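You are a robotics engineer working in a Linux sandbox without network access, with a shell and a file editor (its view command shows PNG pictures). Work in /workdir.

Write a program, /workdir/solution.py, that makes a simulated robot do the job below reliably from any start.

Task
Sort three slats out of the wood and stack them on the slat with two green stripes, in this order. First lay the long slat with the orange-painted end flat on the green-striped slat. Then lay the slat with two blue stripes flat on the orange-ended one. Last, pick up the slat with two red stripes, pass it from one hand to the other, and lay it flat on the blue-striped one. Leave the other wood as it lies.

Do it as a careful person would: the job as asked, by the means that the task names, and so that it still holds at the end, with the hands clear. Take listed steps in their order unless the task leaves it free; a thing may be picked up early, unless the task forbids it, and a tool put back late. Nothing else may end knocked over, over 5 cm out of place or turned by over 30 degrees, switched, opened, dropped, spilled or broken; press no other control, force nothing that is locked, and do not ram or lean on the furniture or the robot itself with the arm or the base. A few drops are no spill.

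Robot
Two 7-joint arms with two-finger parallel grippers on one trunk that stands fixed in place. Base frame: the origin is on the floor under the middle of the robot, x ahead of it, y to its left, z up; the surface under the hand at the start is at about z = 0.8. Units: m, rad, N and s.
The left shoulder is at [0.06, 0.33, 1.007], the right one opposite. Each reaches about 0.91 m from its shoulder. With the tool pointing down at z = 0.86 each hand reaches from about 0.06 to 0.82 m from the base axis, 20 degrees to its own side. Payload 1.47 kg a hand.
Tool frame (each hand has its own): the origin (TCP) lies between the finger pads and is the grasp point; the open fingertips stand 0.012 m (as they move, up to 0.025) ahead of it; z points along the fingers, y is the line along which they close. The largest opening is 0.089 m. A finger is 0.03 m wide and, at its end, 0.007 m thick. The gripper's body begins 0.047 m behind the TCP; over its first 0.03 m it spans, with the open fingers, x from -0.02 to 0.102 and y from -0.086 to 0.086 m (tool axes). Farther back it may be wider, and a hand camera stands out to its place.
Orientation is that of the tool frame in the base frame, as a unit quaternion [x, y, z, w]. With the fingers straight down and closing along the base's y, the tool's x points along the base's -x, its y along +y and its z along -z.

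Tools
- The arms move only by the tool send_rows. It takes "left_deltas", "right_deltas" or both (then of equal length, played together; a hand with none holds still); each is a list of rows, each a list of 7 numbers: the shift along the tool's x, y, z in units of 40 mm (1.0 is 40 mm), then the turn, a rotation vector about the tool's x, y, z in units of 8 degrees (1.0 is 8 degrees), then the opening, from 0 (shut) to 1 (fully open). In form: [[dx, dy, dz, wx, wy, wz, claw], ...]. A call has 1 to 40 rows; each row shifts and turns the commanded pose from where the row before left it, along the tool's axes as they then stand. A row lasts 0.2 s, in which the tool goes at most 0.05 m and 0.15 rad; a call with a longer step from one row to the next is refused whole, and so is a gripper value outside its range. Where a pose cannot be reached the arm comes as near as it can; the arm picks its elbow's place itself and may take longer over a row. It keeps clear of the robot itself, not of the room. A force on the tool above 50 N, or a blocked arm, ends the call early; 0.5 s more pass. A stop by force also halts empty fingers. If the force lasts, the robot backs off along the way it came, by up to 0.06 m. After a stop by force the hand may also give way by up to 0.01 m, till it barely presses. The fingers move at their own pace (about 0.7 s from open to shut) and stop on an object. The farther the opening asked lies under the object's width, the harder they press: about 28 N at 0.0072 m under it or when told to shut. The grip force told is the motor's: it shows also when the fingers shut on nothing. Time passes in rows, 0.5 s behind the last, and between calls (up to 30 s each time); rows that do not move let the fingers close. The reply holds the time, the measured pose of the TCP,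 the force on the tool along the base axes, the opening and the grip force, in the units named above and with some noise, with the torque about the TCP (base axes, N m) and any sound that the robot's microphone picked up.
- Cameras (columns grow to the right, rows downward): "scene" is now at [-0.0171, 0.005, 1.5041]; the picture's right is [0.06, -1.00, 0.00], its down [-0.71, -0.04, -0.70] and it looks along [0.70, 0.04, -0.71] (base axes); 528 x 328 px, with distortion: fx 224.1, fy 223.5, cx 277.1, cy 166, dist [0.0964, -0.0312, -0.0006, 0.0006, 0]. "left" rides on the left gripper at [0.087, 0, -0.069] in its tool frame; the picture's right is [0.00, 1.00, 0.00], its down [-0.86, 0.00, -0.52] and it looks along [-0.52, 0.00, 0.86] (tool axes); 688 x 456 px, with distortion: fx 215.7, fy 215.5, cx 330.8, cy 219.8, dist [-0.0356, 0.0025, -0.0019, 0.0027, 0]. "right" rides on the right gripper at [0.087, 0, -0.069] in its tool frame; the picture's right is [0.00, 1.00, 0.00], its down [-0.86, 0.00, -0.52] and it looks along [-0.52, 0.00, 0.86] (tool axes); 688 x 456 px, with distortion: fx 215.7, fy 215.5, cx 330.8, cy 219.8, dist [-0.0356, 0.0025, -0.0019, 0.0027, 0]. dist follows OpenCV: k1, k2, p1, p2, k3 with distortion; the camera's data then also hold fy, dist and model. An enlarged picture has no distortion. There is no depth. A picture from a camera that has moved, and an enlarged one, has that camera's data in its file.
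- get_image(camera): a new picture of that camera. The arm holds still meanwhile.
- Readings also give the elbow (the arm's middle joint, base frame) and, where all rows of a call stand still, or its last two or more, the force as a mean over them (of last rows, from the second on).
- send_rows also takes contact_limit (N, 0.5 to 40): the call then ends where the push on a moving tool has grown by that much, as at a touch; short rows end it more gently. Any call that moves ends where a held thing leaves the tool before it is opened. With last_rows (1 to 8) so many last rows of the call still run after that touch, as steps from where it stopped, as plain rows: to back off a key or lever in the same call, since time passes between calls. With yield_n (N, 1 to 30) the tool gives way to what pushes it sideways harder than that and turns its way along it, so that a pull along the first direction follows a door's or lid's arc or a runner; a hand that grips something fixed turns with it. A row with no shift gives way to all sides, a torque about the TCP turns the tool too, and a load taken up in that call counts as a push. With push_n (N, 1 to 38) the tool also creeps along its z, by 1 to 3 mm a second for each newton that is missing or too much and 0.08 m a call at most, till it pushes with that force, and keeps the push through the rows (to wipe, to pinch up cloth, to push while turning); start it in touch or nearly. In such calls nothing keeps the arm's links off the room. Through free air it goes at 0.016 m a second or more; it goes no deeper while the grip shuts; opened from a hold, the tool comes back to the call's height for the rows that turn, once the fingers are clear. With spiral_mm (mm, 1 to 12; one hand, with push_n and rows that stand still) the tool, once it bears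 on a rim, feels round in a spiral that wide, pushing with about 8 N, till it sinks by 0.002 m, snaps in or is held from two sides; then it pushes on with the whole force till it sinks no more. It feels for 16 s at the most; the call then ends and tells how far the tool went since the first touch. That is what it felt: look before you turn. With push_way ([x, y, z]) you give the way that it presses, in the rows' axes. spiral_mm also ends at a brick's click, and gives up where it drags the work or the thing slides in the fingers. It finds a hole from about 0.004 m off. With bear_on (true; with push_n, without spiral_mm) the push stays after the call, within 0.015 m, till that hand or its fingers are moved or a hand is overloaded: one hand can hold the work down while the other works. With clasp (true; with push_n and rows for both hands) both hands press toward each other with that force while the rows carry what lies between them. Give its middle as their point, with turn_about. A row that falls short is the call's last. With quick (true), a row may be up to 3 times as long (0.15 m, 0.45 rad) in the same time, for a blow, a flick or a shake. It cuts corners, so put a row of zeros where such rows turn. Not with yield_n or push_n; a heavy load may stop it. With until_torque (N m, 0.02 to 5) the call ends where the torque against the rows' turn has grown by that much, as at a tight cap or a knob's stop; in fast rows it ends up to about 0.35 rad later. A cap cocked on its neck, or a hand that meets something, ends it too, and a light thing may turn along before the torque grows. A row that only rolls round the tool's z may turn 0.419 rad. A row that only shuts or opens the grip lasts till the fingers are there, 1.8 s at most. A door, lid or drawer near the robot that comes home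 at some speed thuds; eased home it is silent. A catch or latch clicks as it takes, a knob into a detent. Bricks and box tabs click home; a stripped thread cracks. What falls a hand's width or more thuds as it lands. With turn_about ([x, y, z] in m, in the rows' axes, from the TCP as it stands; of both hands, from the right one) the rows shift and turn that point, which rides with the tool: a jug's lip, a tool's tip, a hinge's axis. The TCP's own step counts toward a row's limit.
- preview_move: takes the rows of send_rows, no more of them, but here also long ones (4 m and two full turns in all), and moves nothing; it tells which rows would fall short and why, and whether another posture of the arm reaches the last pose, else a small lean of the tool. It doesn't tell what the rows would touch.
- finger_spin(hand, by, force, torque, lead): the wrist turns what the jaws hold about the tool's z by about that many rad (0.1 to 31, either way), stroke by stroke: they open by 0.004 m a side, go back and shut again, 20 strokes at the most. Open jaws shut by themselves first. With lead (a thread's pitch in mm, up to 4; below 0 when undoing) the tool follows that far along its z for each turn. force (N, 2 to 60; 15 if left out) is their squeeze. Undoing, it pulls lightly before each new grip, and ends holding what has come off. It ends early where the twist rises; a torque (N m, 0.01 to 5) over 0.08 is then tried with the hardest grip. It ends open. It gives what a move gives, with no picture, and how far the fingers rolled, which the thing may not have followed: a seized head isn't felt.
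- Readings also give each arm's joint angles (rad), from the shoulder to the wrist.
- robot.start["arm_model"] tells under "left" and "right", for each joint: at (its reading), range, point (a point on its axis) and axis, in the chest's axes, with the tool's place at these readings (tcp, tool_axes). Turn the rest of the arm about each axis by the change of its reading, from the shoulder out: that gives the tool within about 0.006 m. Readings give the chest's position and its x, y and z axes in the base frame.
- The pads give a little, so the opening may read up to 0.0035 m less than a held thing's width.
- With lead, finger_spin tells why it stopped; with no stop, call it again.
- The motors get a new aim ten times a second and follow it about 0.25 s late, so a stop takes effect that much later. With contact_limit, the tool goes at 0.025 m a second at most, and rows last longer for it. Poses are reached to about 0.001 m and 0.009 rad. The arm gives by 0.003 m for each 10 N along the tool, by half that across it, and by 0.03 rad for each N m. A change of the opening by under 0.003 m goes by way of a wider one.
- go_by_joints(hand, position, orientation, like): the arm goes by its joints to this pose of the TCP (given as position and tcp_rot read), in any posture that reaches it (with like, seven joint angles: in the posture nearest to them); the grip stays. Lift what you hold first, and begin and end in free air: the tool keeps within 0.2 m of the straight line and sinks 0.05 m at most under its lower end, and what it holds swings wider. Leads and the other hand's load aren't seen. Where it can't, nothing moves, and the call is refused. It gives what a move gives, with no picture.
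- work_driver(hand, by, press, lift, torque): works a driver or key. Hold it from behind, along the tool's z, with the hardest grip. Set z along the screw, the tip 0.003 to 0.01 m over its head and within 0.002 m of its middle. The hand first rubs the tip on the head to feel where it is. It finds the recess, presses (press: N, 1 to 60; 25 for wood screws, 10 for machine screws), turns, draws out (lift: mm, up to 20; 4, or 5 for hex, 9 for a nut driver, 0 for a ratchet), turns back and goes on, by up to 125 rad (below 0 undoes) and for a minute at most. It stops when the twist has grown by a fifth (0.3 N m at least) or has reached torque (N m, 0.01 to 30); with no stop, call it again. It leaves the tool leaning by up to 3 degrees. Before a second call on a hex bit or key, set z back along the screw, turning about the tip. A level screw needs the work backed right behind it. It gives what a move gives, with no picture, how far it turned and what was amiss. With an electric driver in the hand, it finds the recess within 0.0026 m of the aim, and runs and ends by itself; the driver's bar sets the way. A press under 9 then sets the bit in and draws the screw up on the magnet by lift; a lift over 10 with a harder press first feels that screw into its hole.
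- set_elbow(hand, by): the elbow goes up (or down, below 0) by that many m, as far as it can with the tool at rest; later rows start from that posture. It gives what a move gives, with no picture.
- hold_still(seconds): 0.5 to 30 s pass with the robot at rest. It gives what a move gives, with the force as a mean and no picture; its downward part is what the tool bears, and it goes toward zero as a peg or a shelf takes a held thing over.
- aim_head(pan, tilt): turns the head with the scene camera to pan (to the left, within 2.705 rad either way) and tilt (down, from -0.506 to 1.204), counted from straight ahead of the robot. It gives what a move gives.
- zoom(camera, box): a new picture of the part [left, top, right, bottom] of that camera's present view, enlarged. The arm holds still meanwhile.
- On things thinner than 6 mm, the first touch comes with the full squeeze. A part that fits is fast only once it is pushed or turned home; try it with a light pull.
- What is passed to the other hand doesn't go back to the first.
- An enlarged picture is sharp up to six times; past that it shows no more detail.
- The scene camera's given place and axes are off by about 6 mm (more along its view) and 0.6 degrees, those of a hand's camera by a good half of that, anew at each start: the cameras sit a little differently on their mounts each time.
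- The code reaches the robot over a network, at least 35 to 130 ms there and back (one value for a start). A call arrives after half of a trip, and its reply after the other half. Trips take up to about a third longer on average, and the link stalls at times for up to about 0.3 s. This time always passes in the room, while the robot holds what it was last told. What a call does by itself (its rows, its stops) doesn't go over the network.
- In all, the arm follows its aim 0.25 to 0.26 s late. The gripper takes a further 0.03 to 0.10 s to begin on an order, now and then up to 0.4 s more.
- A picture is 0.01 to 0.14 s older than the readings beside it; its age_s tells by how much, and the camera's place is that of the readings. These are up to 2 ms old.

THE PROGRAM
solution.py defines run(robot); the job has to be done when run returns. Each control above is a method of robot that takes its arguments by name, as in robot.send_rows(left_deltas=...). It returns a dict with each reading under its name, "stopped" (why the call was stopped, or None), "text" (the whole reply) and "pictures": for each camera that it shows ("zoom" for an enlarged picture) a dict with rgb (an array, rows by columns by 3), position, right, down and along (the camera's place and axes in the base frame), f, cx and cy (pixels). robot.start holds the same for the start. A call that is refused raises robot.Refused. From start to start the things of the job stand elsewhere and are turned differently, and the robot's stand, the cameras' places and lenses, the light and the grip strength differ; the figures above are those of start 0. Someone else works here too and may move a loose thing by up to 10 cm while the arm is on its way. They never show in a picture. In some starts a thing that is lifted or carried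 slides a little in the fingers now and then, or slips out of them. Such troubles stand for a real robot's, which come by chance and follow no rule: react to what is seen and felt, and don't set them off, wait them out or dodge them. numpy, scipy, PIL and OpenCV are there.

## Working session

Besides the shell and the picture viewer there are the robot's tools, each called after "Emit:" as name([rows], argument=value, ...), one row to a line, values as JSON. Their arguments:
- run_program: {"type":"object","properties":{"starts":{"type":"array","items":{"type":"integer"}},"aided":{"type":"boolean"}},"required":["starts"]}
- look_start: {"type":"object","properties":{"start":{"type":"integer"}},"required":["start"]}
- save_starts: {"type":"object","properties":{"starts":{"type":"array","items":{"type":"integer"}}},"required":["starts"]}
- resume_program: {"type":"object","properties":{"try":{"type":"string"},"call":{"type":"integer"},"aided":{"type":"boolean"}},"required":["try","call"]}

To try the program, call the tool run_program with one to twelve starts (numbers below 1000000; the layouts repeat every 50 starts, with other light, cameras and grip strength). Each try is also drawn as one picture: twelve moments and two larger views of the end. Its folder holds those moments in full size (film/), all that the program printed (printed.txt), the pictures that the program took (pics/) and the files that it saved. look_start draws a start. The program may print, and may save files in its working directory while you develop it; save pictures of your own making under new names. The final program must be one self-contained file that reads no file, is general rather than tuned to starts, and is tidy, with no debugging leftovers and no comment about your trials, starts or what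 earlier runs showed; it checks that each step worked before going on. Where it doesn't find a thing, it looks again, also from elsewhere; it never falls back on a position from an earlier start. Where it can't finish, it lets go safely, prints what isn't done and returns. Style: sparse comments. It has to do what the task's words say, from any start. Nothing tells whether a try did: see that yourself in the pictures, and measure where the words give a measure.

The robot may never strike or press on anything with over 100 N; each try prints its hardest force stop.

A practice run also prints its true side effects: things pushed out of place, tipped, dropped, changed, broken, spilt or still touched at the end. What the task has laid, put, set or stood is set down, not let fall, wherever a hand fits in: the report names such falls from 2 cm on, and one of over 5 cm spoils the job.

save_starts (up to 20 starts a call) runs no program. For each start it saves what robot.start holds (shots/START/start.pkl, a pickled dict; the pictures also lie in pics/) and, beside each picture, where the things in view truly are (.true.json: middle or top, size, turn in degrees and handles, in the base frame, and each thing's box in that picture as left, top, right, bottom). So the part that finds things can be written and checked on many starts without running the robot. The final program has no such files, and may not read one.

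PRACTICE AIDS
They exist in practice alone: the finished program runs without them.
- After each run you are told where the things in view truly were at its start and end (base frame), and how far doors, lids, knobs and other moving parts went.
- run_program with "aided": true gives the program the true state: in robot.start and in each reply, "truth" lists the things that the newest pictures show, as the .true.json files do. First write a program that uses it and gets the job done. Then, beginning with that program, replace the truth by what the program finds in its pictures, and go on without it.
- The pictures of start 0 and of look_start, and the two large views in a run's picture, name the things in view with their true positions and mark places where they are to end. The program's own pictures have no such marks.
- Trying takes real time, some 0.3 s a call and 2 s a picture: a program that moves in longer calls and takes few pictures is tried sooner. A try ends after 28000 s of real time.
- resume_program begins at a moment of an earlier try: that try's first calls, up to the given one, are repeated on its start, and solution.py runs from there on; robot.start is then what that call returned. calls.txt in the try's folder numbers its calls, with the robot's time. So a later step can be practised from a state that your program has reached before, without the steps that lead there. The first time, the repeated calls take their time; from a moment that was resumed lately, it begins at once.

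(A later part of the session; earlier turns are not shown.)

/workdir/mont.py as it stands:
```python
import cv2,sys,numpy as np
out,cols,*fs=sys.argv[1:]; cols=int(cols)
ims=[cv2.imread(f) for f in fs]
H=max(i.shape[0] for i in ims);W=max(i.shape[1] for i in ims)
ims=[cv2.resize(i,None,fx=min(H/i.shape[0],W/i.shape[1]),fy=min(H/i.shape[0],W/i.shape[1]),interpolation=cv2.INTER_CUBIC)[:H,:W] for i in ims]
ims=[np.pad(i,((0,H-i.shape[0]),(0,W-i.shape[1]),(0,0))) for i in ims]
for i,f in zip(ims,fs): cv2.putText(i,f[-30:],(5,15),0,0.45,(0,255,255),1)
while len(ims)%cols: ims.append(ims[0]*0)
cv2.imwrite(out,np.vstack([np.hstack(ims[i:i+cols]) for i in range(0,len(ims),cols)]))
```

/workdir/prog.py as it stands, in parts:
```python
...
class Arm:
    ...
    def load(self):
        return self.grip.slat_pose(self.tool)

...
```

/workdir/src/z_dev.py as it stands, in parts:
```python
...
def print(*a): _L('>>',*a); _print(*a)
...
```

View /workdir/m.png

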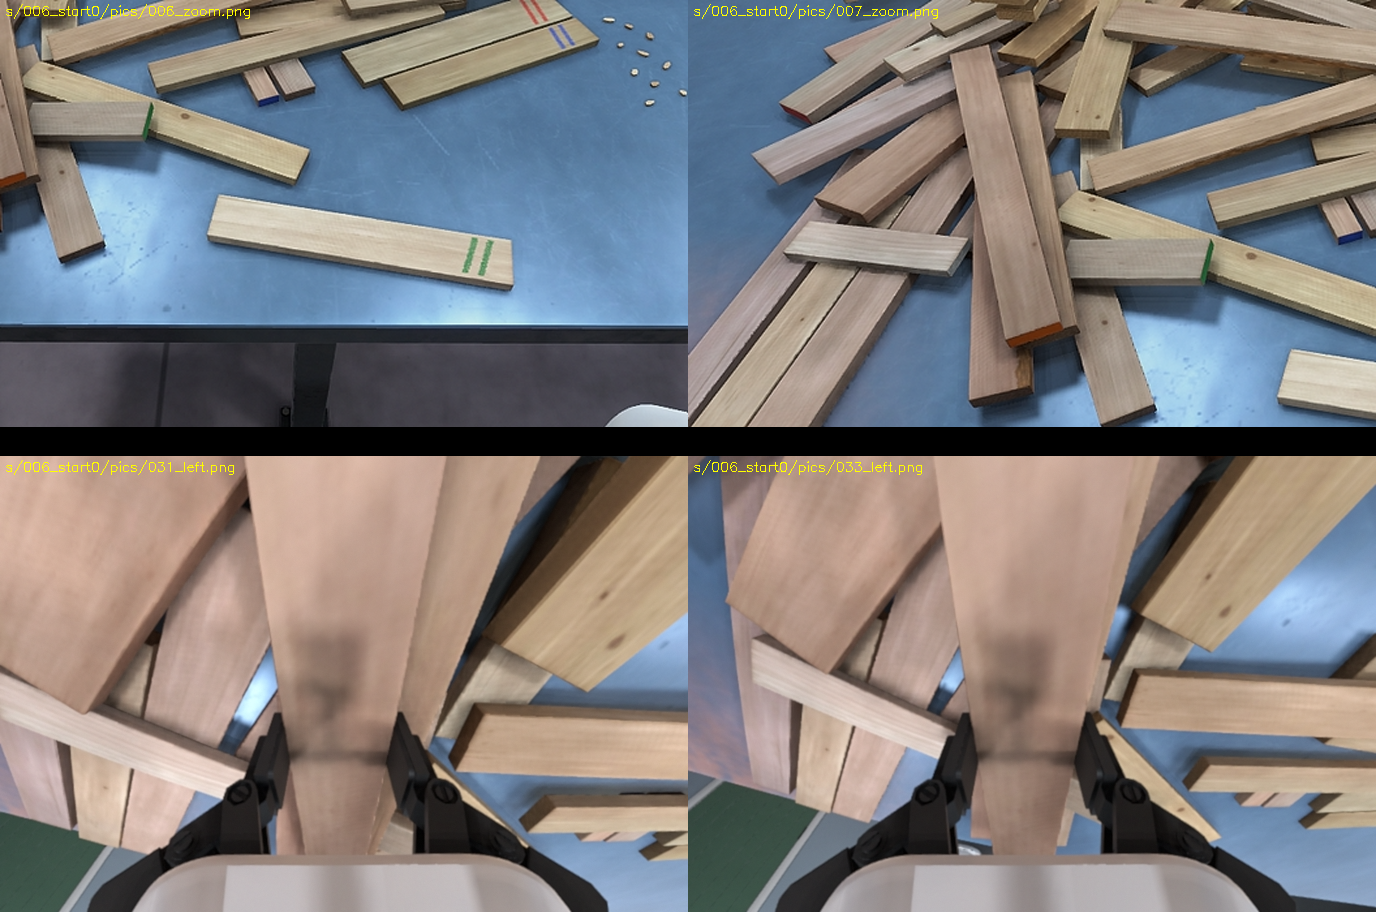

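```bash
cd /workdir && ls runs/005_start0 runs/005_start11 | head -70; cat proto.py | head -150
```

```text
runs/005_start0:
01_scene.pkl
02_z_left.pkl
03_z_right.pkl
04_z_front.pkl
05_look_green.pkl
06_look_orange.pkl
07_above_orange.pkl
08_pre_orange.pkl
09_held_orange.pkl
10_over_orange.pkl
11_overz_orange.pkl
12_laid_orange.pkl
13_look_orange.pkl
14_z_front.pkl
15_look_blue.pkl
16_predrag_blue.pkl
17_look_blue.pkl
18_above_blue.pkl
19_pre_blue.pkl
20_held_blue.pkl
21_over_blue.pkl
22_overz_blue.pkl
23_laid_blue.pkl
24_look_blue.pkl
25_look_red.pkl
26_predrag_red.pkl
27_look_red.pkl
28_above_red.pkl
29_pre_red.pkl
30_held_red.pkl
31_z_hand.pkl
32_hand1.pkl
33_hand2.pkl
34_z_both.pkl
35_over_red.pkl
36_overz_red.pkl
37_laid_red.pkl
38_look_red.pkl
39_z_front.pkl
calls.txt
film
film.png
log.txt
pics
printed.txt
solution.py

runs/005_start11:
01_scene.pkl
02_z_left.pkl
03_z_right.pkl
04_z_front.pkl
05_look_green.pkl
06_look_orange.pkl
07_above_orange.pkl
08_pre_orange.pkl
09_held_orange.pkl
10_over_orange.pkl
11_overz_orange.pkl
12_laid_orange.pkl
13_look_orange.pkl
14_z_front.pkl
15_look_blue.pkl
16_predrag_blue.pkl
17_look_blue.pkl
18_above_blue.pkl
19_pre_blue.pkl
20_held_blue.pkl
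21_over_blue.pkl
import numpy as np, pickle
from scipy.spatial.transform import Rotation as Rot
DOWN=np.diag([-1.,1,-1]); UP=np.array([0,0,1.])
SH={'left':np.array([.06,.33]),'right':np.array([.06,-.33])}
SIZE={'green':(.36,.06),'orange':(.553,.055),'blue':(.35,.057),'red':(.378,.073)}
def tool(yaw,lean=(0,0,0)):
    return (Rot.from_rotvec(lean)*Rot.from_euler('z',yaw)).as_matrix()@DOWN
def split(R):
    ax=np.cross(-UP,R[:,2]); n=np.linalg.norm(ax)
    lean=ax/max(n,1e-9)*np.arctan2(n,-R[2,2])
    M=Rot.from_rotvec(-lean).as_matrix()@R@DOWN
    return np.arctan2(M[1,0],M[0,0]),lean
def wrap(a): return (a+np.pi)%(2*np.pi)-np.pi
def tip(w): return .012+np.sqrt(.055**2-(.0355-(.089-w)/2)**2)-.042
def dirv(a): return np.array([np.cos(a),np.sin(a),0])
class B:
    def __init__(s,robot):
        s.r=robot; s.last=robot.start; s.g={'left':1.0,'right':1.0}; s.n=0; s.T={}; s.note(robot.start)
    def note(s,r):
        for t in r.get('truth',[]) or []:
            for k in SIZE:
                if t['name'] in (k+'-marked slat',k+'-ended slat'):
                    o=s.T.get(k)
                    if o is None or o['centre']!=t['centre'] or o['yaw']!=t['yaw']: print('    T',k,t['centre'],t['yaw'],t['tilt'],t['foot_top_z'])
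                    s.T[k]=t
    def get(s,k):
        t=s.T[k]; return np.array(t['centre'])+[0,0,.0075],np.radians(t['yaw'])
    def pose(s,h):
        return np.array(s.last[h+'_position']),Rot.from_quat(s.last[h+'_tcp_rot']).as_matrix()
    def mid(s,h,p): return np.arctan2(*(p[:2]-SH[h])[::-1])-np.pi
    def rows(s,h,p,R,step=0.04,rs=0.13):
        p0,R0=s.pose(h); p=np.array(p,float)
        y0,l0=split(R0); y1,l1=split(R)
        m=s.mid(h,p0)+s.last[h+'_joint angles'][6]*(1 if h=='left' else -1); y0=m+wrap(y0-m)
        m=s.mid(h,p); y1=m+wrap(y1-m)
        n=max(1,int(np.ceil(max(np.linalg.norm(p-p0)/step,np.hypot(y1-y0,np.linalg.norm(l1-l0))/rs))))
        out=[];Rp=R0
        for i in range(1,n+1):
            Ri=tool(y0+(y1-y0)*i/n,l0+(l1-l0)*i/n)
            out.append([float(v) for v in list(Rp.T@(p-p0)/n/0.04)+list(Rot.from_matrix(Rp.T@Ri).as_rotvec()/np.radians(8))+[s.g[h]]]); Rp=Ri
        return out
    def send(s,h,rows,tag='',**k):
        for i in range(0,len(rows),40):
            s.last=r=s.r.send_rows(**{h+'_deltas':rows[i:i+40]},**k)
            if r['stopped']: break
        print(tag,h,r['time_s'],r[h+'_position'],r['stopped'],'F',r[h+'_ft_force'],'M',r[h+'_moment'],'op',r[h+'_opening'],r[h+'_grip_force'],'q',r[h+'_joint angles'],[k for k in r if 'sound' in k or 'hear' in k])
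        s.note(r)
        return r
    def move(s,h,p,R,step=.04,rs=.13,**k):
        return s.send(h,s.rows(h,p,R,step,rs),str(np.round(p,4)),**k)
    def grip(s,h,g):
        s.g[h]=g; return s.send(h,[[0,0,0,0,0,0,g]],'grip')
    def pic(s,cam,tag,box=None):
        r=s.r.get_image(camera=cam) if box is None else s.r.zoom(camera=cam,box=box)
        p=list(r['pictures'].values())[0]; s.note(r)
        s.n+=1; pickle.dump(dict(pic=p,truth=r.get('truth'),last={k:v for k,v in s.last.items() if k not in('pictures',)},cam=cam),open(f'{s.n:02d}_{tag}.pkl','wb'))
        if cam=='scene' and box is None: s.scene=p
    def zoom(s,tag,c,r):
        p=s.scene; d=c-p['position']; z=d@p['along']; u=p['cx']+p['f']*(d@p['right'])/z; v=p['cy']+p['f']*(d@p['down'])/z; w=r*p['f']/z
        s.pic('scene',tag,[int(max(0,u-w)),int(max(0,v-w*.62)),int(min(528,u+w)),int(min(328,v+w*.62))])
    def best(s,h,p,yaw):
        m=s.mid(h,p); return m+wrap(2*(yaw-m))/2
    def look(s,h,k):
        c,a=s.get(k); yaw=s.best(h,c,a+np.pi/2)
        out=np.r_[c[:2]-SH[h],0]; d=np.linalg.norm(out); out/=d
        p=c+dirv(yaw)*.03+UP*.17
        lean=np.cross(out,UP)*np.clip((d-.62)/.25,0,.6)
        s.move(h,p,tool(yaw,lean)); s.pic(h,'look_'+k)
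    def drag(s,h,k,by):
        s.look(h,k)
        c,a=s.get(k); yaw=s.best(h,c,a+np.pi/2); n=dirv(yaw)
        d=np.linalg.norm(c[:2]-SH[h]); t=np.clip((d-.66)/.25,0,.5)
        R=tool(yaw,np.cross(-n,UP)*t); tp=R[:,2]*tip(.089)
        s.move(h,c-tp+UP*.04,R); s.pic(h,'predrag_'+k)
        c,a=s.get(k)
        s.move(h,c-tp+UP*.012,R)
        s.move(h,c-tp-UP*.008,R,step=.002,contact_limit=3)
        p,R=s.pose(h)
        s.send(h,[[0,0,0,0,0,0,1]]*4,'press',push_n=8,push_way=[float(v) for v in R.T@-UP])
        p,R=s.pose(h)
        r=s.move(h,p+n*by,R,step=.008,push_n=8,push_way=[float(v) for v in R.T@-UP]); print(r['text'][:300])
        p,R=s.pose(h)
        s.move(h,p+UP*.05,R)
    def pick(s,h,k,off=0,yaw=None):
        s.look(h,k)
        c,a=s.get(k); yw=s.best(h,c,a) if yaw is None else yaw+wrap(2*(a-yaw))/2
        R=tool(yw); g=c+R[:,0]*off
        s.move(h,g+UP*.12,R); s.pic(h,'above_'+k)
        s.move(h,g+UP*.05,R); s.pic(h,'pre_'+k)
        c2,a2=s.get(k)
        if np.linalg.norm(c2-c)>.004: return s.pick(h,k,off,yaw)
        s.grip(h,0)
        s.move(h,g+UP*(tip(0)+.008),R)
        r=s.move(h,g+UP*(tip(0)-.008),R,step=.002,contact_limit=3)
        print('TOUCH',r[h+'_position'][2]-tip(0),c[2],r[h+'_ft_force'])
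        s.move(h,g+UP*.04,R); s.grip(h,1)
        s.move(h,g+UP*(tip(SIZE[k][1])-.012),R,step=.005,contact_limit=4)
        r=s.grip(h,0)
        s.move(h,g+UP*.09,R,step=.015); s.pic(h,'held_'+k); print(s.r.hold_still(seconds=1)['text'][:420])
    def place(s,h,k,on,off=0,yaw=None):
        c,a=s.get(on); p,R=s.pose(h); y0,_=split(R)
        yw=y0+wrap(2*(a-y0))/2 if yaw is None else yaw+wrap(2*(a-yaw))/2
        R=tool(yw); g=c+R[:,0]*off+UP*(.015+tip(SIZE[k][1])-.012)
        s.move(h,[g[0],g[1],max(p[2],g[2]+.06)],R,step=.03,rs=.1)
        s.pic(h,'over_'+k); s.zoom('overz_'+k,c,.36)
        s.move(h,g+UP*.012,R,step=.02)
        s.move(h,g-UP*.008,R,step=.002,contact_limit=4)
        s.grip(h,1)
        s.move(h,g+UP*.12,R); s.pic(h,'laid_'+k)
    def park(s,h):
        k=1 if h=='left' else -1
        p,R=s.pose(h); s.move(h,[p[0],p[1],1.06],R)
        p=np.array([.3,.6*k,1.08]); s.move(h,p,tool(s.mid(h,p)+k*np.pi/2))
def run(robot):
    b=B(robot)
    b.park('right'); b.park('left')
    b.last=robot.aim_head(pan=0.0,tilt=0.85)
    b.pic('scene','scene')
    b.zoom('z_left',np.array([.62,.36,.82]),.42); b.zoom('z_right',np.array([.68,-.36,.82]),.42); b.zoom('z_front',np.array([.38,-.13,.82]),.42)
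    b.look('right','green'); b.park('right')
    b.pick('left','orange'); b.place('left','orange','green',yaw=-np.pi/2); b.look('left','orange'); b.park('left')
    b.zoom('z_front',np.array([.38,-.13,.82]),.42)
    d=np.linalg.norm(b.get('blue')[0][:2]-SH['right'])
    b.drag('right','blue',max(.035,d-.66)); b.pick('right','blue'); b.place('right','blue','orange'); b.look('right','blue')
    d=np.linalg.norm(b.get('red')[0][:2]-SH['right'])
    b.drag('right','red',max(.05,d-.66)); b.pick('right','red',.06,np.pi/2)
    p=np.array([.5,-.1,.94]); b.move('right',p,tool(np.pi/2),step=.03,rs=.1)
    q=p+[0,.12,0]
    b.zoom('z_hand',p+[0,.06,0],.35)
    b.move('left',q+[0,.1,.1],tool(-np.pi/2)); b.pic('left','hand1')
    b.move('left',q+[0,0,.045],tool(-np.pi/2)); b.pic('left','hand2')
    print(robot.preview_move(left_deltas=b.rows('left',q-[0,.07,0],tool(-np.pi/2),step=.01))['text'])
    b.move('left',q,tool(-np.pi/2),step=.006,contact_limit=4)
    b.grip('left',0); b.zoom('z_both',p+[0,.06,0],.35); b.grip('right',1); b.move('right',p+[0,-.04,.08],tool(np.pi/2)); b.park('right')
    b.place('left','red','blue',.06); b.look('left','red'); b.park('left'); b.zoom('z_front',np.array([.38,-.13,.82]),.42)
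_p=print
def print(*a):
    with open('log.txt','a') as f: _p(*a,file=f)
```

```bash
cd /workdir && python3 - <<'E'
import re,glob
for f in sorted(glob.glob('runs/005_start*/log.txt'))+glob.glob('runs/004_start2/log.txt'):
    print(f)
    z=None;op={};out=[]
    for l in open(f):
        m=re.search(r'(left|right) ([\d.]+) \[([-\d.]+), ([-\d.]+), ([-\d.]+)\] (.*?) F.*op ([\d.]+) ([\d.]+)',l)
        if m: h,t,z,op,gf=m[1],m[2],float(m[5]),float(m[7]),m[8]; st=m[6][:40]
        m=re.match(r'\s+T (\w+) \[([-\d.]+), ([-\d.]+), ([-\d.]+)\] ([-\d.]+) (\d+)',l)
        if m and z and op<.08: out.append('%s t%s d%.0f/%s%s'%(m[1][0],t,1000*(z-float(m[4])),m[6],'' if st=='None' else '*'))
    print('  ',gf,' '.join(out))
E
```

```text
runs/005_start0/log.txt
   0.0 o t44.5 d18/2 o t46.3 d17/2 o t52.9 d19/0 o t52.9 d18/0 o t54.6 d18/0 o t56.6 d18/0* b t100.5 d16/0 b t102.3 d16/1 b t107.1 d20/1 b t108.4 d20/0 b t110.5 d21/0* r t145.1 d11/0 r t146.8 d21/7 r t151.6 d22/7 r t151.6 d22/7 r t161.7 d25/9
runs/005_start1/log.txt
   0.0 o t47.0 d18/2 o t48.9 d17/2 o t48.9 d17/2 o t55.2 d18/2 o t57.2 d18/2 o t59.5 d18/2* b t103.4 d16/0 b t108.3 d17/0 b t108.3 d17/0 b t109.8 d16/0 b t112.2 d16/0* r t150.0 d14/0 r t151.8 d14/0 r t151.8 d13/0 r t157.0 d14/1 r t157.0 d14/1 r t167.9 d14/1 r t176.1 d14/1 r t177.8 d13/1 r t180.1 d15/0*
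runs/005_start11/log.txt
   0.0 o t55.2 d17/1 o t57.3 d98/2* g t68.5 d32/0* b t116.6 d16/0 b t116.6 d17/0 b t125.3 d17/0 b t126.4 d17/0 b t133.9 d23/2 r t171.8 d13/0 r t171.8 d13/0 r t177.5 d13/0 r t186.7 d12/0 r t195.1 d12/0 r t195.1 d11/0 r t197.5 d13/0 r t200.3 d12/0*
runs/005_start17/log.txt
   0.0 o t55.3 d17/2 o t61.9 d17/1 o t61.9 d17/2 o t61.9 d16/2 o t63.7 d18/2 o t66.0 d18/1* b t106.1 d16/0 b t107.9 d15/1 b t112.7 d15/0 b t113.9 d16/0 b t116.1 d16/0* r t151.9 d13/0 r t153.7 d13/0 r t158.8 d13/1 r t167.6 d14/1 r t176.7 d15/1 r t178.1 d13/1 r t180.5 d15/0*
runs/005_start19/log.txt
   0.1 o t53.8 d17/1 o t55.6 d17/1 o t62.4 d17/2 o t62.4 d17/2 o t64.2 d16/2 o t66.5 d17/2* b t109.6 d15/0 b t111.4 d15/0 b t116.8 d16/0 b t118.2 d15/0 b t120.7 d15/0* r t156.2 d14/0 r t158.1 d14/0 r t163.2 d13/0 r t174.0 d11/0 r t183.7 d11/0 r t185.5 d11/0 r t188.3 d12/0*
runs/005_start21/log.txt
   0.2 o t45.0 d17/2 o t46.7 d16/1 o t53.5 d17/1 o t53.5 d17/1 o t55.1 d16/1 o t57.4 d17/1* b t97.5 d17/0 b t99.3 d16/0 b t104.2 d16/0 b t105.5 d16/0 b t107.7 d16/0* r t141.6 d12/0 r t143.3 d11/0 r t148.2 d11/1 r t148.2 d10/1 r t167.5 d7/0 r t167.5 d8/0 r t168.9 d7/1 r t171.5 d8/0
runs/005_start4/log.txt
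   0.1 o t47.3 d17/2 o t49.1 d17/2 o t55.7 d17/1 o t57.6 d17/2 o t60.0 d17/1* b t104.8 d16/0 b t106.6 d16/1 b t111.7 d21/0 b t111.7 d21/0 b t113.2 d21/0 b t115.0 d22/0* r t152.7 d13/0 r t157.8 d14/0 r t168.3 d13/1 r t177.9 d14/0 r t180.3 d18/2 r t182.2 d17/0*
runs/005_start6/log.txt
   0.0 o t48.4 d18/1 o t54.4 d18/1 o t56.1 d18/1 o t58.5 d18/1* b t96.8 d32/0* b t102.9 d15/0 b t104.8 d15/0 b t110.0 d15/0 b t110.0 d15/0 b t111.3 d15/0 b t113.5 d16/0* r t142.8 d32/0* r t148.7 d13/0 r t150.5 d13/0 r t155.7 d14/1 r t165.8 d15/1 r t173.7 d16/2 r t175.2 d16/1 r t177.3 d18/0*
```

```bash
cd /workdir && tail -c +27000 runs/006_start0/log.txt | head -c 4500; ls runs/006_start0/pics | sed -n '85,140p' | grep png | tr '\n' ' '
```

```text
888 q [0.5, 0.6, -0.6, 1.5, 0.3, 1.1, 1.0]  
set_down [ 0.6641 -0.3249  0.8157] yaw -66.0 pitch -0.3 roll 0.0
  #162 right 295.2 15 [0.2967, -0.5991, 1.0787] F [-0.9, -0.2, -0.3] op 0.0888 q [0.2, -0.6, -0.8, 2.1, -0.4, 1.5, 1.2]  
  #163 zoom scene 
_best orange n485 [ 0.4177 -0.0859  0.8203] yaw -101.1 pitch 0.5 roll 0.1 sides 1.00 ends 2 mark 0.00 sc 1.73
_best blue-s n212 [ 0.6717 -0.322   0.8059] yaw -66.3 pitch 0.1 roll -0.7 sides 1.00 ends 2 mark 0.99 sc 2.10
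  #164 right 306.6 15 [0.4172, -0.0866, 1.0681] F [0.7, -0.1, -0.3] op 0.0888 q [0.8, -0.2, -0.2, 1.9, -0.0, 1.4, 0.8]  
  #165 get_image right 
_best orange n117 [ 0.4102 -0.0921  0.8312] yaw -100.6 pitch -0.2 roll -1.1 sides 0.74 ends 2 mark 0.00 sc 1.64
_best orange n1863 [ 0.4102 -0.0921  0.8312] yaw -100.6 pitch -0.2 roll -1.1 sides 0.74 ends 2 mark 0.00 sc 1.64
_best orange n913 [ 0.4102 -0.0921  0.8312] yaw -100.6 pitch -0.2 roll -1.1 sides 0.74 ends 2 mark 0.00 sc 1.64
_best orange n1071 [ 0.4102 -0.0921  0.8312] yaw -100.6 pitch -0.2 roll -1.1 sides 0.74 ends 2 mark 0.00 sc 1.64
>> Trying again: the orange-ended slat is not where it was seen.
  #166 right 340.2 15 [0.2984, -0.5973, 1.0766] F [0.2, -0.6, 0.3] op 0.0888 q [0.2, -0.6, -0.8, 2.1, -0.4, 1.5, 1.2]  
  #167 zoom scene 
_best orange n291 [ 0.4178 -0.0855  0.8205] yaw -101.2 pitch 0.7 roll 0.1 sides 1.00 ends 2 mark 0.00 sc 1.73
  #168 right 348.7 15 [0.416, -0.0863, 1.0679] F [-0.5, 0.2, 0.4] op 0.0888 q [0.8, -0.2, -0.2, 1.9, -0.0, 1.4, 0.8]  
  #169 get_image right 
_best orange n117 [ 0.4101 -0.0917  0.8312] yaw -100.6 pitch -0.0 roll -0.8 sides 0.63 ends 2 mark 0.00 sc 1.61
_best orange n1863 [ 0.4094 -0.0955  0.8315] yaw -100.8 pitch -0.9 roll -0.9 sides 0.63 ends 2 mark 0.00 sc 1.61
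_best orange n913 [ 0.4101 -0.0917  0.8312] yaw -100.6 pitch -0.0 roll -0.8 sides 0.63 ends 2 mark 0.00 sc 1.61
_best orange n1071 [ 0.4101 -0.0917  0.8312] yaw -100.6 pitch -0.0 roll -0.8 sides 0.63 ends 2 mark 0.00 sc 1.61
>> Trying again: the orange-ended slat is not where it was seen.
  #170 right 383.0 15 [0.3039, -0.6001, 1.0773] F [-0.5, 0.3, -0.4] op 0.0888 q [0.2, -0.6, -0.8, 2.1, -0.4, 1.5, 1.2]  
  #171 zoom scene 
_best orange n291 [ 0.4178 -0.0853  0.8205] yaw -101.3 pitch 0.7 roll 0.1 sides 1.00 ends 2 mark 0.00 sc 1.73
  #172 right 391.6 15 [0.4122, -0.0814, 1.0633] F [0.3, 0.6, -0.1] op 0.0888 q [0.9, -0.2, -0.2, 1.9, -0.0, 1.4, 0.8]  
  #173 get_image right 
_best orange n117 [ 0.4098 -0.0937  0.8312] yaw -100.7 pitch -0.5 roll -0.9 sides 0.74 ends 2 mark 0.00 sc 1.63
_best orange n1863 [ 0.4102 -0.0917  0.8311] yaw -100.5 pitch -0.1 roll -0.9 sides 0.79 ends 2 mark 0.00 sc 1.65
choose_grip flip 3 outset 0.0000 lean 0.000 depth 0.0135
  #174 right 407.5 14 [0.41, -0.0924, 0.9156] F [0.2, 0.5, 0.3] op 0.0888 q [0.7, -0.1, -0.1, 2.3, -0.0, 0.9, 2.4]  
  #175 get_image right 
_best orange n25 [ 0.4099 -0.0892  0.8313] yaw -100.6 pitch -0.0 roll -0.0 sides 1.00 ends 0 mark 0.00 sc 1.11
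confirm True
  #176 right 409.5 5 [0.4094, -0.0928, 0.8812] F [-0.2, 0.3, 0.0] op 0.0001 q [0.7, -0.0, -0.1, 2.4, 0.0, 0.8, 2.3]  
  #177 right 410.5 2 [0.41, -0.0927, 0.8673] F [0.2, 0.0, -0.2] op 0.0001 q [0.7, -0.0, -0.1, 2.4, -0.0, 0.8, 2.4]  
  #178 right 412.7 12 [0.4098, -0.0915, 0.8543] F [0.5, 0.4, 1.1] op 0.0001 q [0.7, 0.0, -0.1, 2.4, -0.0, 0.8, 2.4] stopped in row 8 (right hand): touch; the commanded pose now lies on t 
  #179 right 413.6 2 [0.4098, -0.0917, 0.8649] F [0.9, 0.3, 0.0] op 0.0001 q [0.7, -0.0, -0.1, 2.4, 0.0, 0.8, 2.3]  
  #180 right 415.0 1 [0.4099, -0.0915, 0.8649] F [0.0, 0.6, 0.1] op 0.0888 q [0.7, -0.0, -0.1, 2.4, 0.0, 0.8, 2.3]  
  #181 get_image right 
_best orange n25 [ 0.4085 -0.0886  0.8373] yaw -100.2 pitch -1.5 roll -0.0 sides 1.00 ends 0 mark 0.00 sc 1.01
confirm True
  #182 right 416.3 1 [0.4069, -0.0911, 0.8554] F [0.2, 0.0, -0.8] op 0.0888 q [0.7, 0.0, -0.1, 2.4, 0.0, 0.7, 2.3]  
  #183 right 417.9 5 [0.4084, -0.0911, 0.8395] F [-0.7, -0.3, -0.2] op 0.0888 q [0.7, 0.0, -0.1, 2.4, 0.0, 0.7, 2.4]  
  #184 right 419.5 1 [0.4083, -0.091, 0.8398] F [-0.1, 0.0, 0.8] op 0.0551 q [0.7, 0.0, -0.1, 2.4, -0.0, 0.7, 2.4]  
align_camera [ 1.62013471e-05 -7.64724992e-04 -3.56396314e-03]
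grasp ('held', 'flip 3 outset -0.0003 lean 0.004 depth 0.0120')
  #185 right 421.1 5 [0.4074, -0.0912, 0.8896] F [-0.1, 0.5, -2.3] op 0.0551 q [0.7, -0.1, -0.1, 2.3, -0.0, 0.9, 2.4]  
      T orange [0.408, -0.091, 0.873] 80.0 0 [0.865, 0.88]
  #186 get_image right 
_best orange n117 [ 0.4061 -0.099149_right.png 151_right.png 152_zoom.png 154_right.png 161_right.png 162_zoom.png 165_right.png 167_right.png 173_right.png 179_right.png 181_right.png 182_zoom.png 185_right.png 186_zoom.png 194_zoom.png 196_right.png 199_zoom.png 201_right.png 204_zoom.png 206_right.png 209_right.png 215_right.png 220_right.png 222_right.png 223_zoom.png 225_right.png 232_right.png 235_zoom.png 
```

```bash
cd /workdir && python3 mont.py m.png 2 runs/006_start0/pics/196_right.png runs/006_start0/pics/047_left.png runs/006_start0/pics/048_zoom.png runs/006_start0/pics/215_right.png
```

```text
(no output)
```

View /workdir/m.png

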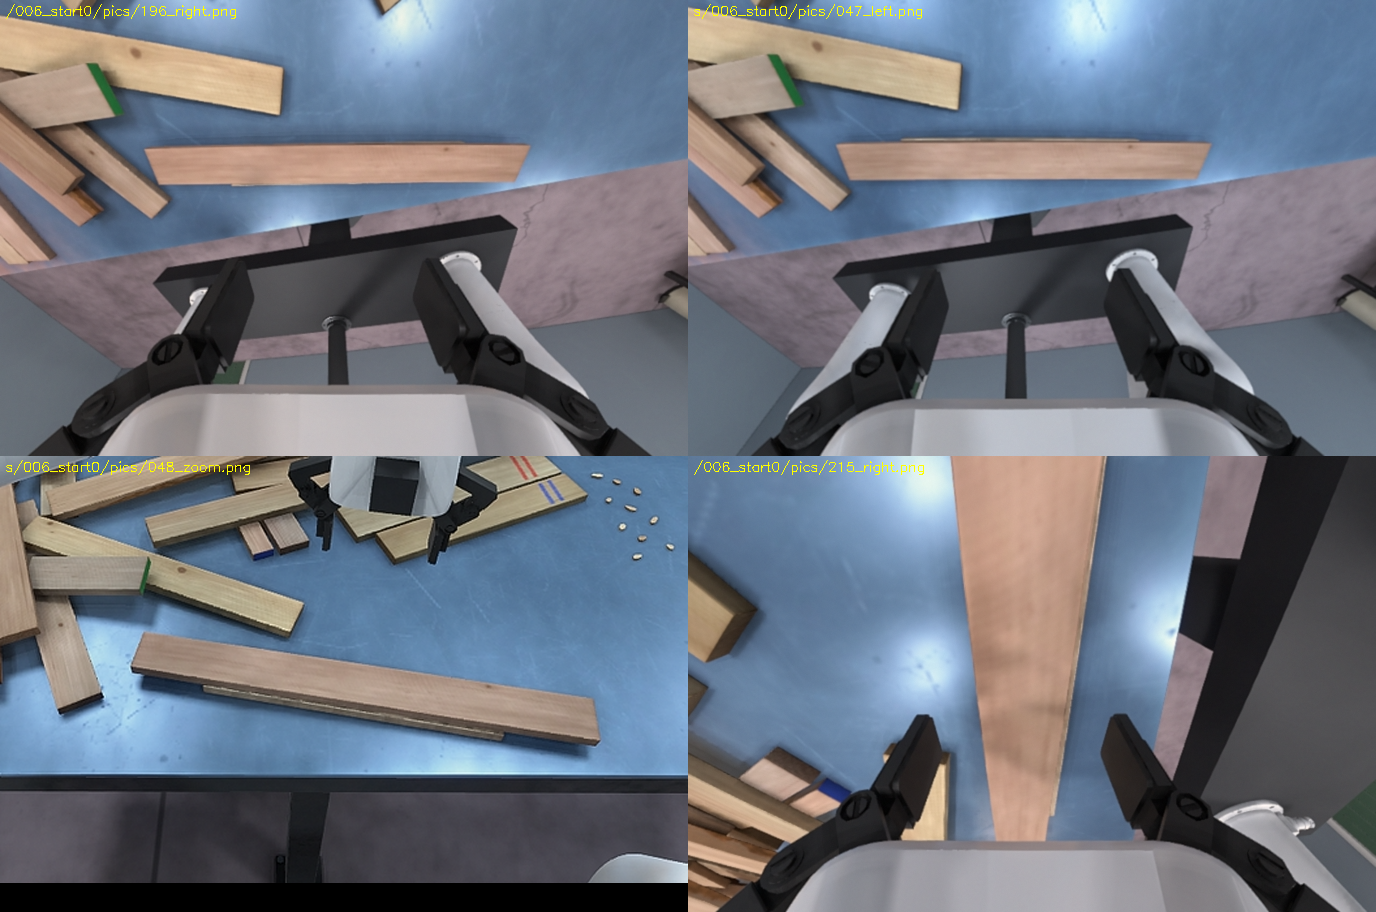

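```bash
cd /workdir && python3 - <<'E'
import pickle,glob,json,numpy as np
seen={}
for f in sorted(glob.glob('runs/005_start0/*.pkl'))[:12]+sorted(glob.glob('runs/005_start0/*.pkl'))[14:16]:
    for t in pickle.load(open(f,'rb'))['truth'] or []:
        if 'size' in t and 'crumb' not in t['name']: seen.setdefault((t['name'],tuple(t['size'])),t)
for t in seen.values(): print(t['name'],t['centre'],t['size'],t['yaw'],t['tilt'],t.get('foot_top_z'))
# triangulate corners of the high slat from two views
import prog
def V(n):
    import cv2
    j=json.load(open(f'runs/006_start0/pics/{n}.json')); j['rgb']=cv2.imread(f'runs/006_start0/pics/{n}.png')[...,::-1]; return j
print(V('016_left').keys())
E
python3 mont.py m.png 2 runs/006_start0/pics/016_left.png runs/006_start0/pics/019_left.png
```

```text
orange-ended slat [0.707, 0.443, 0.853] [0.553, 0.055, 0.015] 25.0 2 [0.845, 0.862]
green-marked slat [0.404, -0.101, 0.807] [0.36, 0.06, 0.015] 79.0 0 [0.8, 0.815]
blue-marked slat [0.714, -0.332, 0.807] [0.35, 0.057, 0.015] -67.0 0 [0.8, 0.815]
red-marked slat [0.772, -0.291, 0.807] [0.378, 0.073, 0.015] -67.0 0 [0.8, 0.815]
wooden slat [0.518, 0.613, 0.808] [0.375, 0.053, 0.017] -7.0 0 [0.8, 0.817]
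wooden slat [0.562, 0.548, 0.808] [0.464, 0.06, 0.017] -7.0 0 [0.8, 0.817]
wooden slat [0.574, 0.671, 0.808] [0.434, 0.051, 0.017] -6.0 0 [0.8, 0.817]
white-ended offcut [0.604, 0.563, 0.823] [0.206, 0.052, 0.012] -98.0 0 [0.817, 0.829]
wooden offcut [0.523, 0.388, 0.807] [0.125, 0.041, 0.015] 16.0 0 [0.8, 0.815]
wooden slat [0.566, 0.406, 0.822] [0.344, 0.06, 0.015] 17.0 0 [0.815, 0.83]
blue-ended offcut [0.678, 0.025, 0.807] [0.096, 0.033, 0.015] 22.0 0 [0.8, 0.815]
wooden offcut [0.694, -0.02, 0.807] [0.1, 0.047, 0.015] 23.0 0 [0.8, 0.815]
wooden slat [0.592, 0.16, 0.816] [0.428, 0.055, 0.015] -112.0 3 [0.8, 0.832]
wooden slat [0.747, -0.042, 0.822] [0.469, 0.054, 0.015] -69.0 0 [0.815, 0.83]
green-ended offcut [0.572, 0.251, 0.835] [0.173, 0.057, 0.015] -96.0 8 [0.815, 0.854]
wooden slat [0.689, 0.404, 0.839] [0.483, 0.057, 0.015] 21.0 2 [0.83, 0.848]
wooden slat [0.765, 0.444, 0.807] [0.32, 0.049, 0.015] -10.0 0 [0.8, 0.815]
wooden slat [0.802, 0.568, 0.824] [0.31, 0.082, 0.016] -23.0 3 [0.809, 0.839]
wooden offcut [0.801, 0.344, 0.807] [0.174, 0.055, 0.015] 13.0 0 [0.8, 0.815]
wooden slat [0.855, 0.63, 0.837] [0.355, 0.069, 0.016] -41.0 3 [0.823, 0.852]
wooden slat [0.562, 0.312, 0.807] [0.389, 0.056, 0.015] 26.0 0 [0.8, 0.815]
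white-marked slat [0.857, -0.282, 0.838] [0.356, 0.057, 0.015] -76.0 2 [0.824, 0.853]
wooden slat [0.928, -0.272, 0.871] [0.322, 0.055, 0.016] -93.0 5 [0.855, 0.887]
wooden slat [0.934, -0.302, 0.855] [0.274, 0.047, 0.015] -96.0 5 [0.84, 0.87]
wooden offcut [0.9, -0.226, 0.822] [0.214, 0.055, 0.014] -98.0 0 [0.815, 0.829]
wooden slat [0.837, -0.126, 0.807] [0.379, 0.058, 0.015] -77.0 0 [0.8, 0.815]
dict_keys(['position', 'right', 'down', 'along', 'f', 'cx', 'cy', 'fy', 'dist', 'model', 'age_s', 'rgb'])
```

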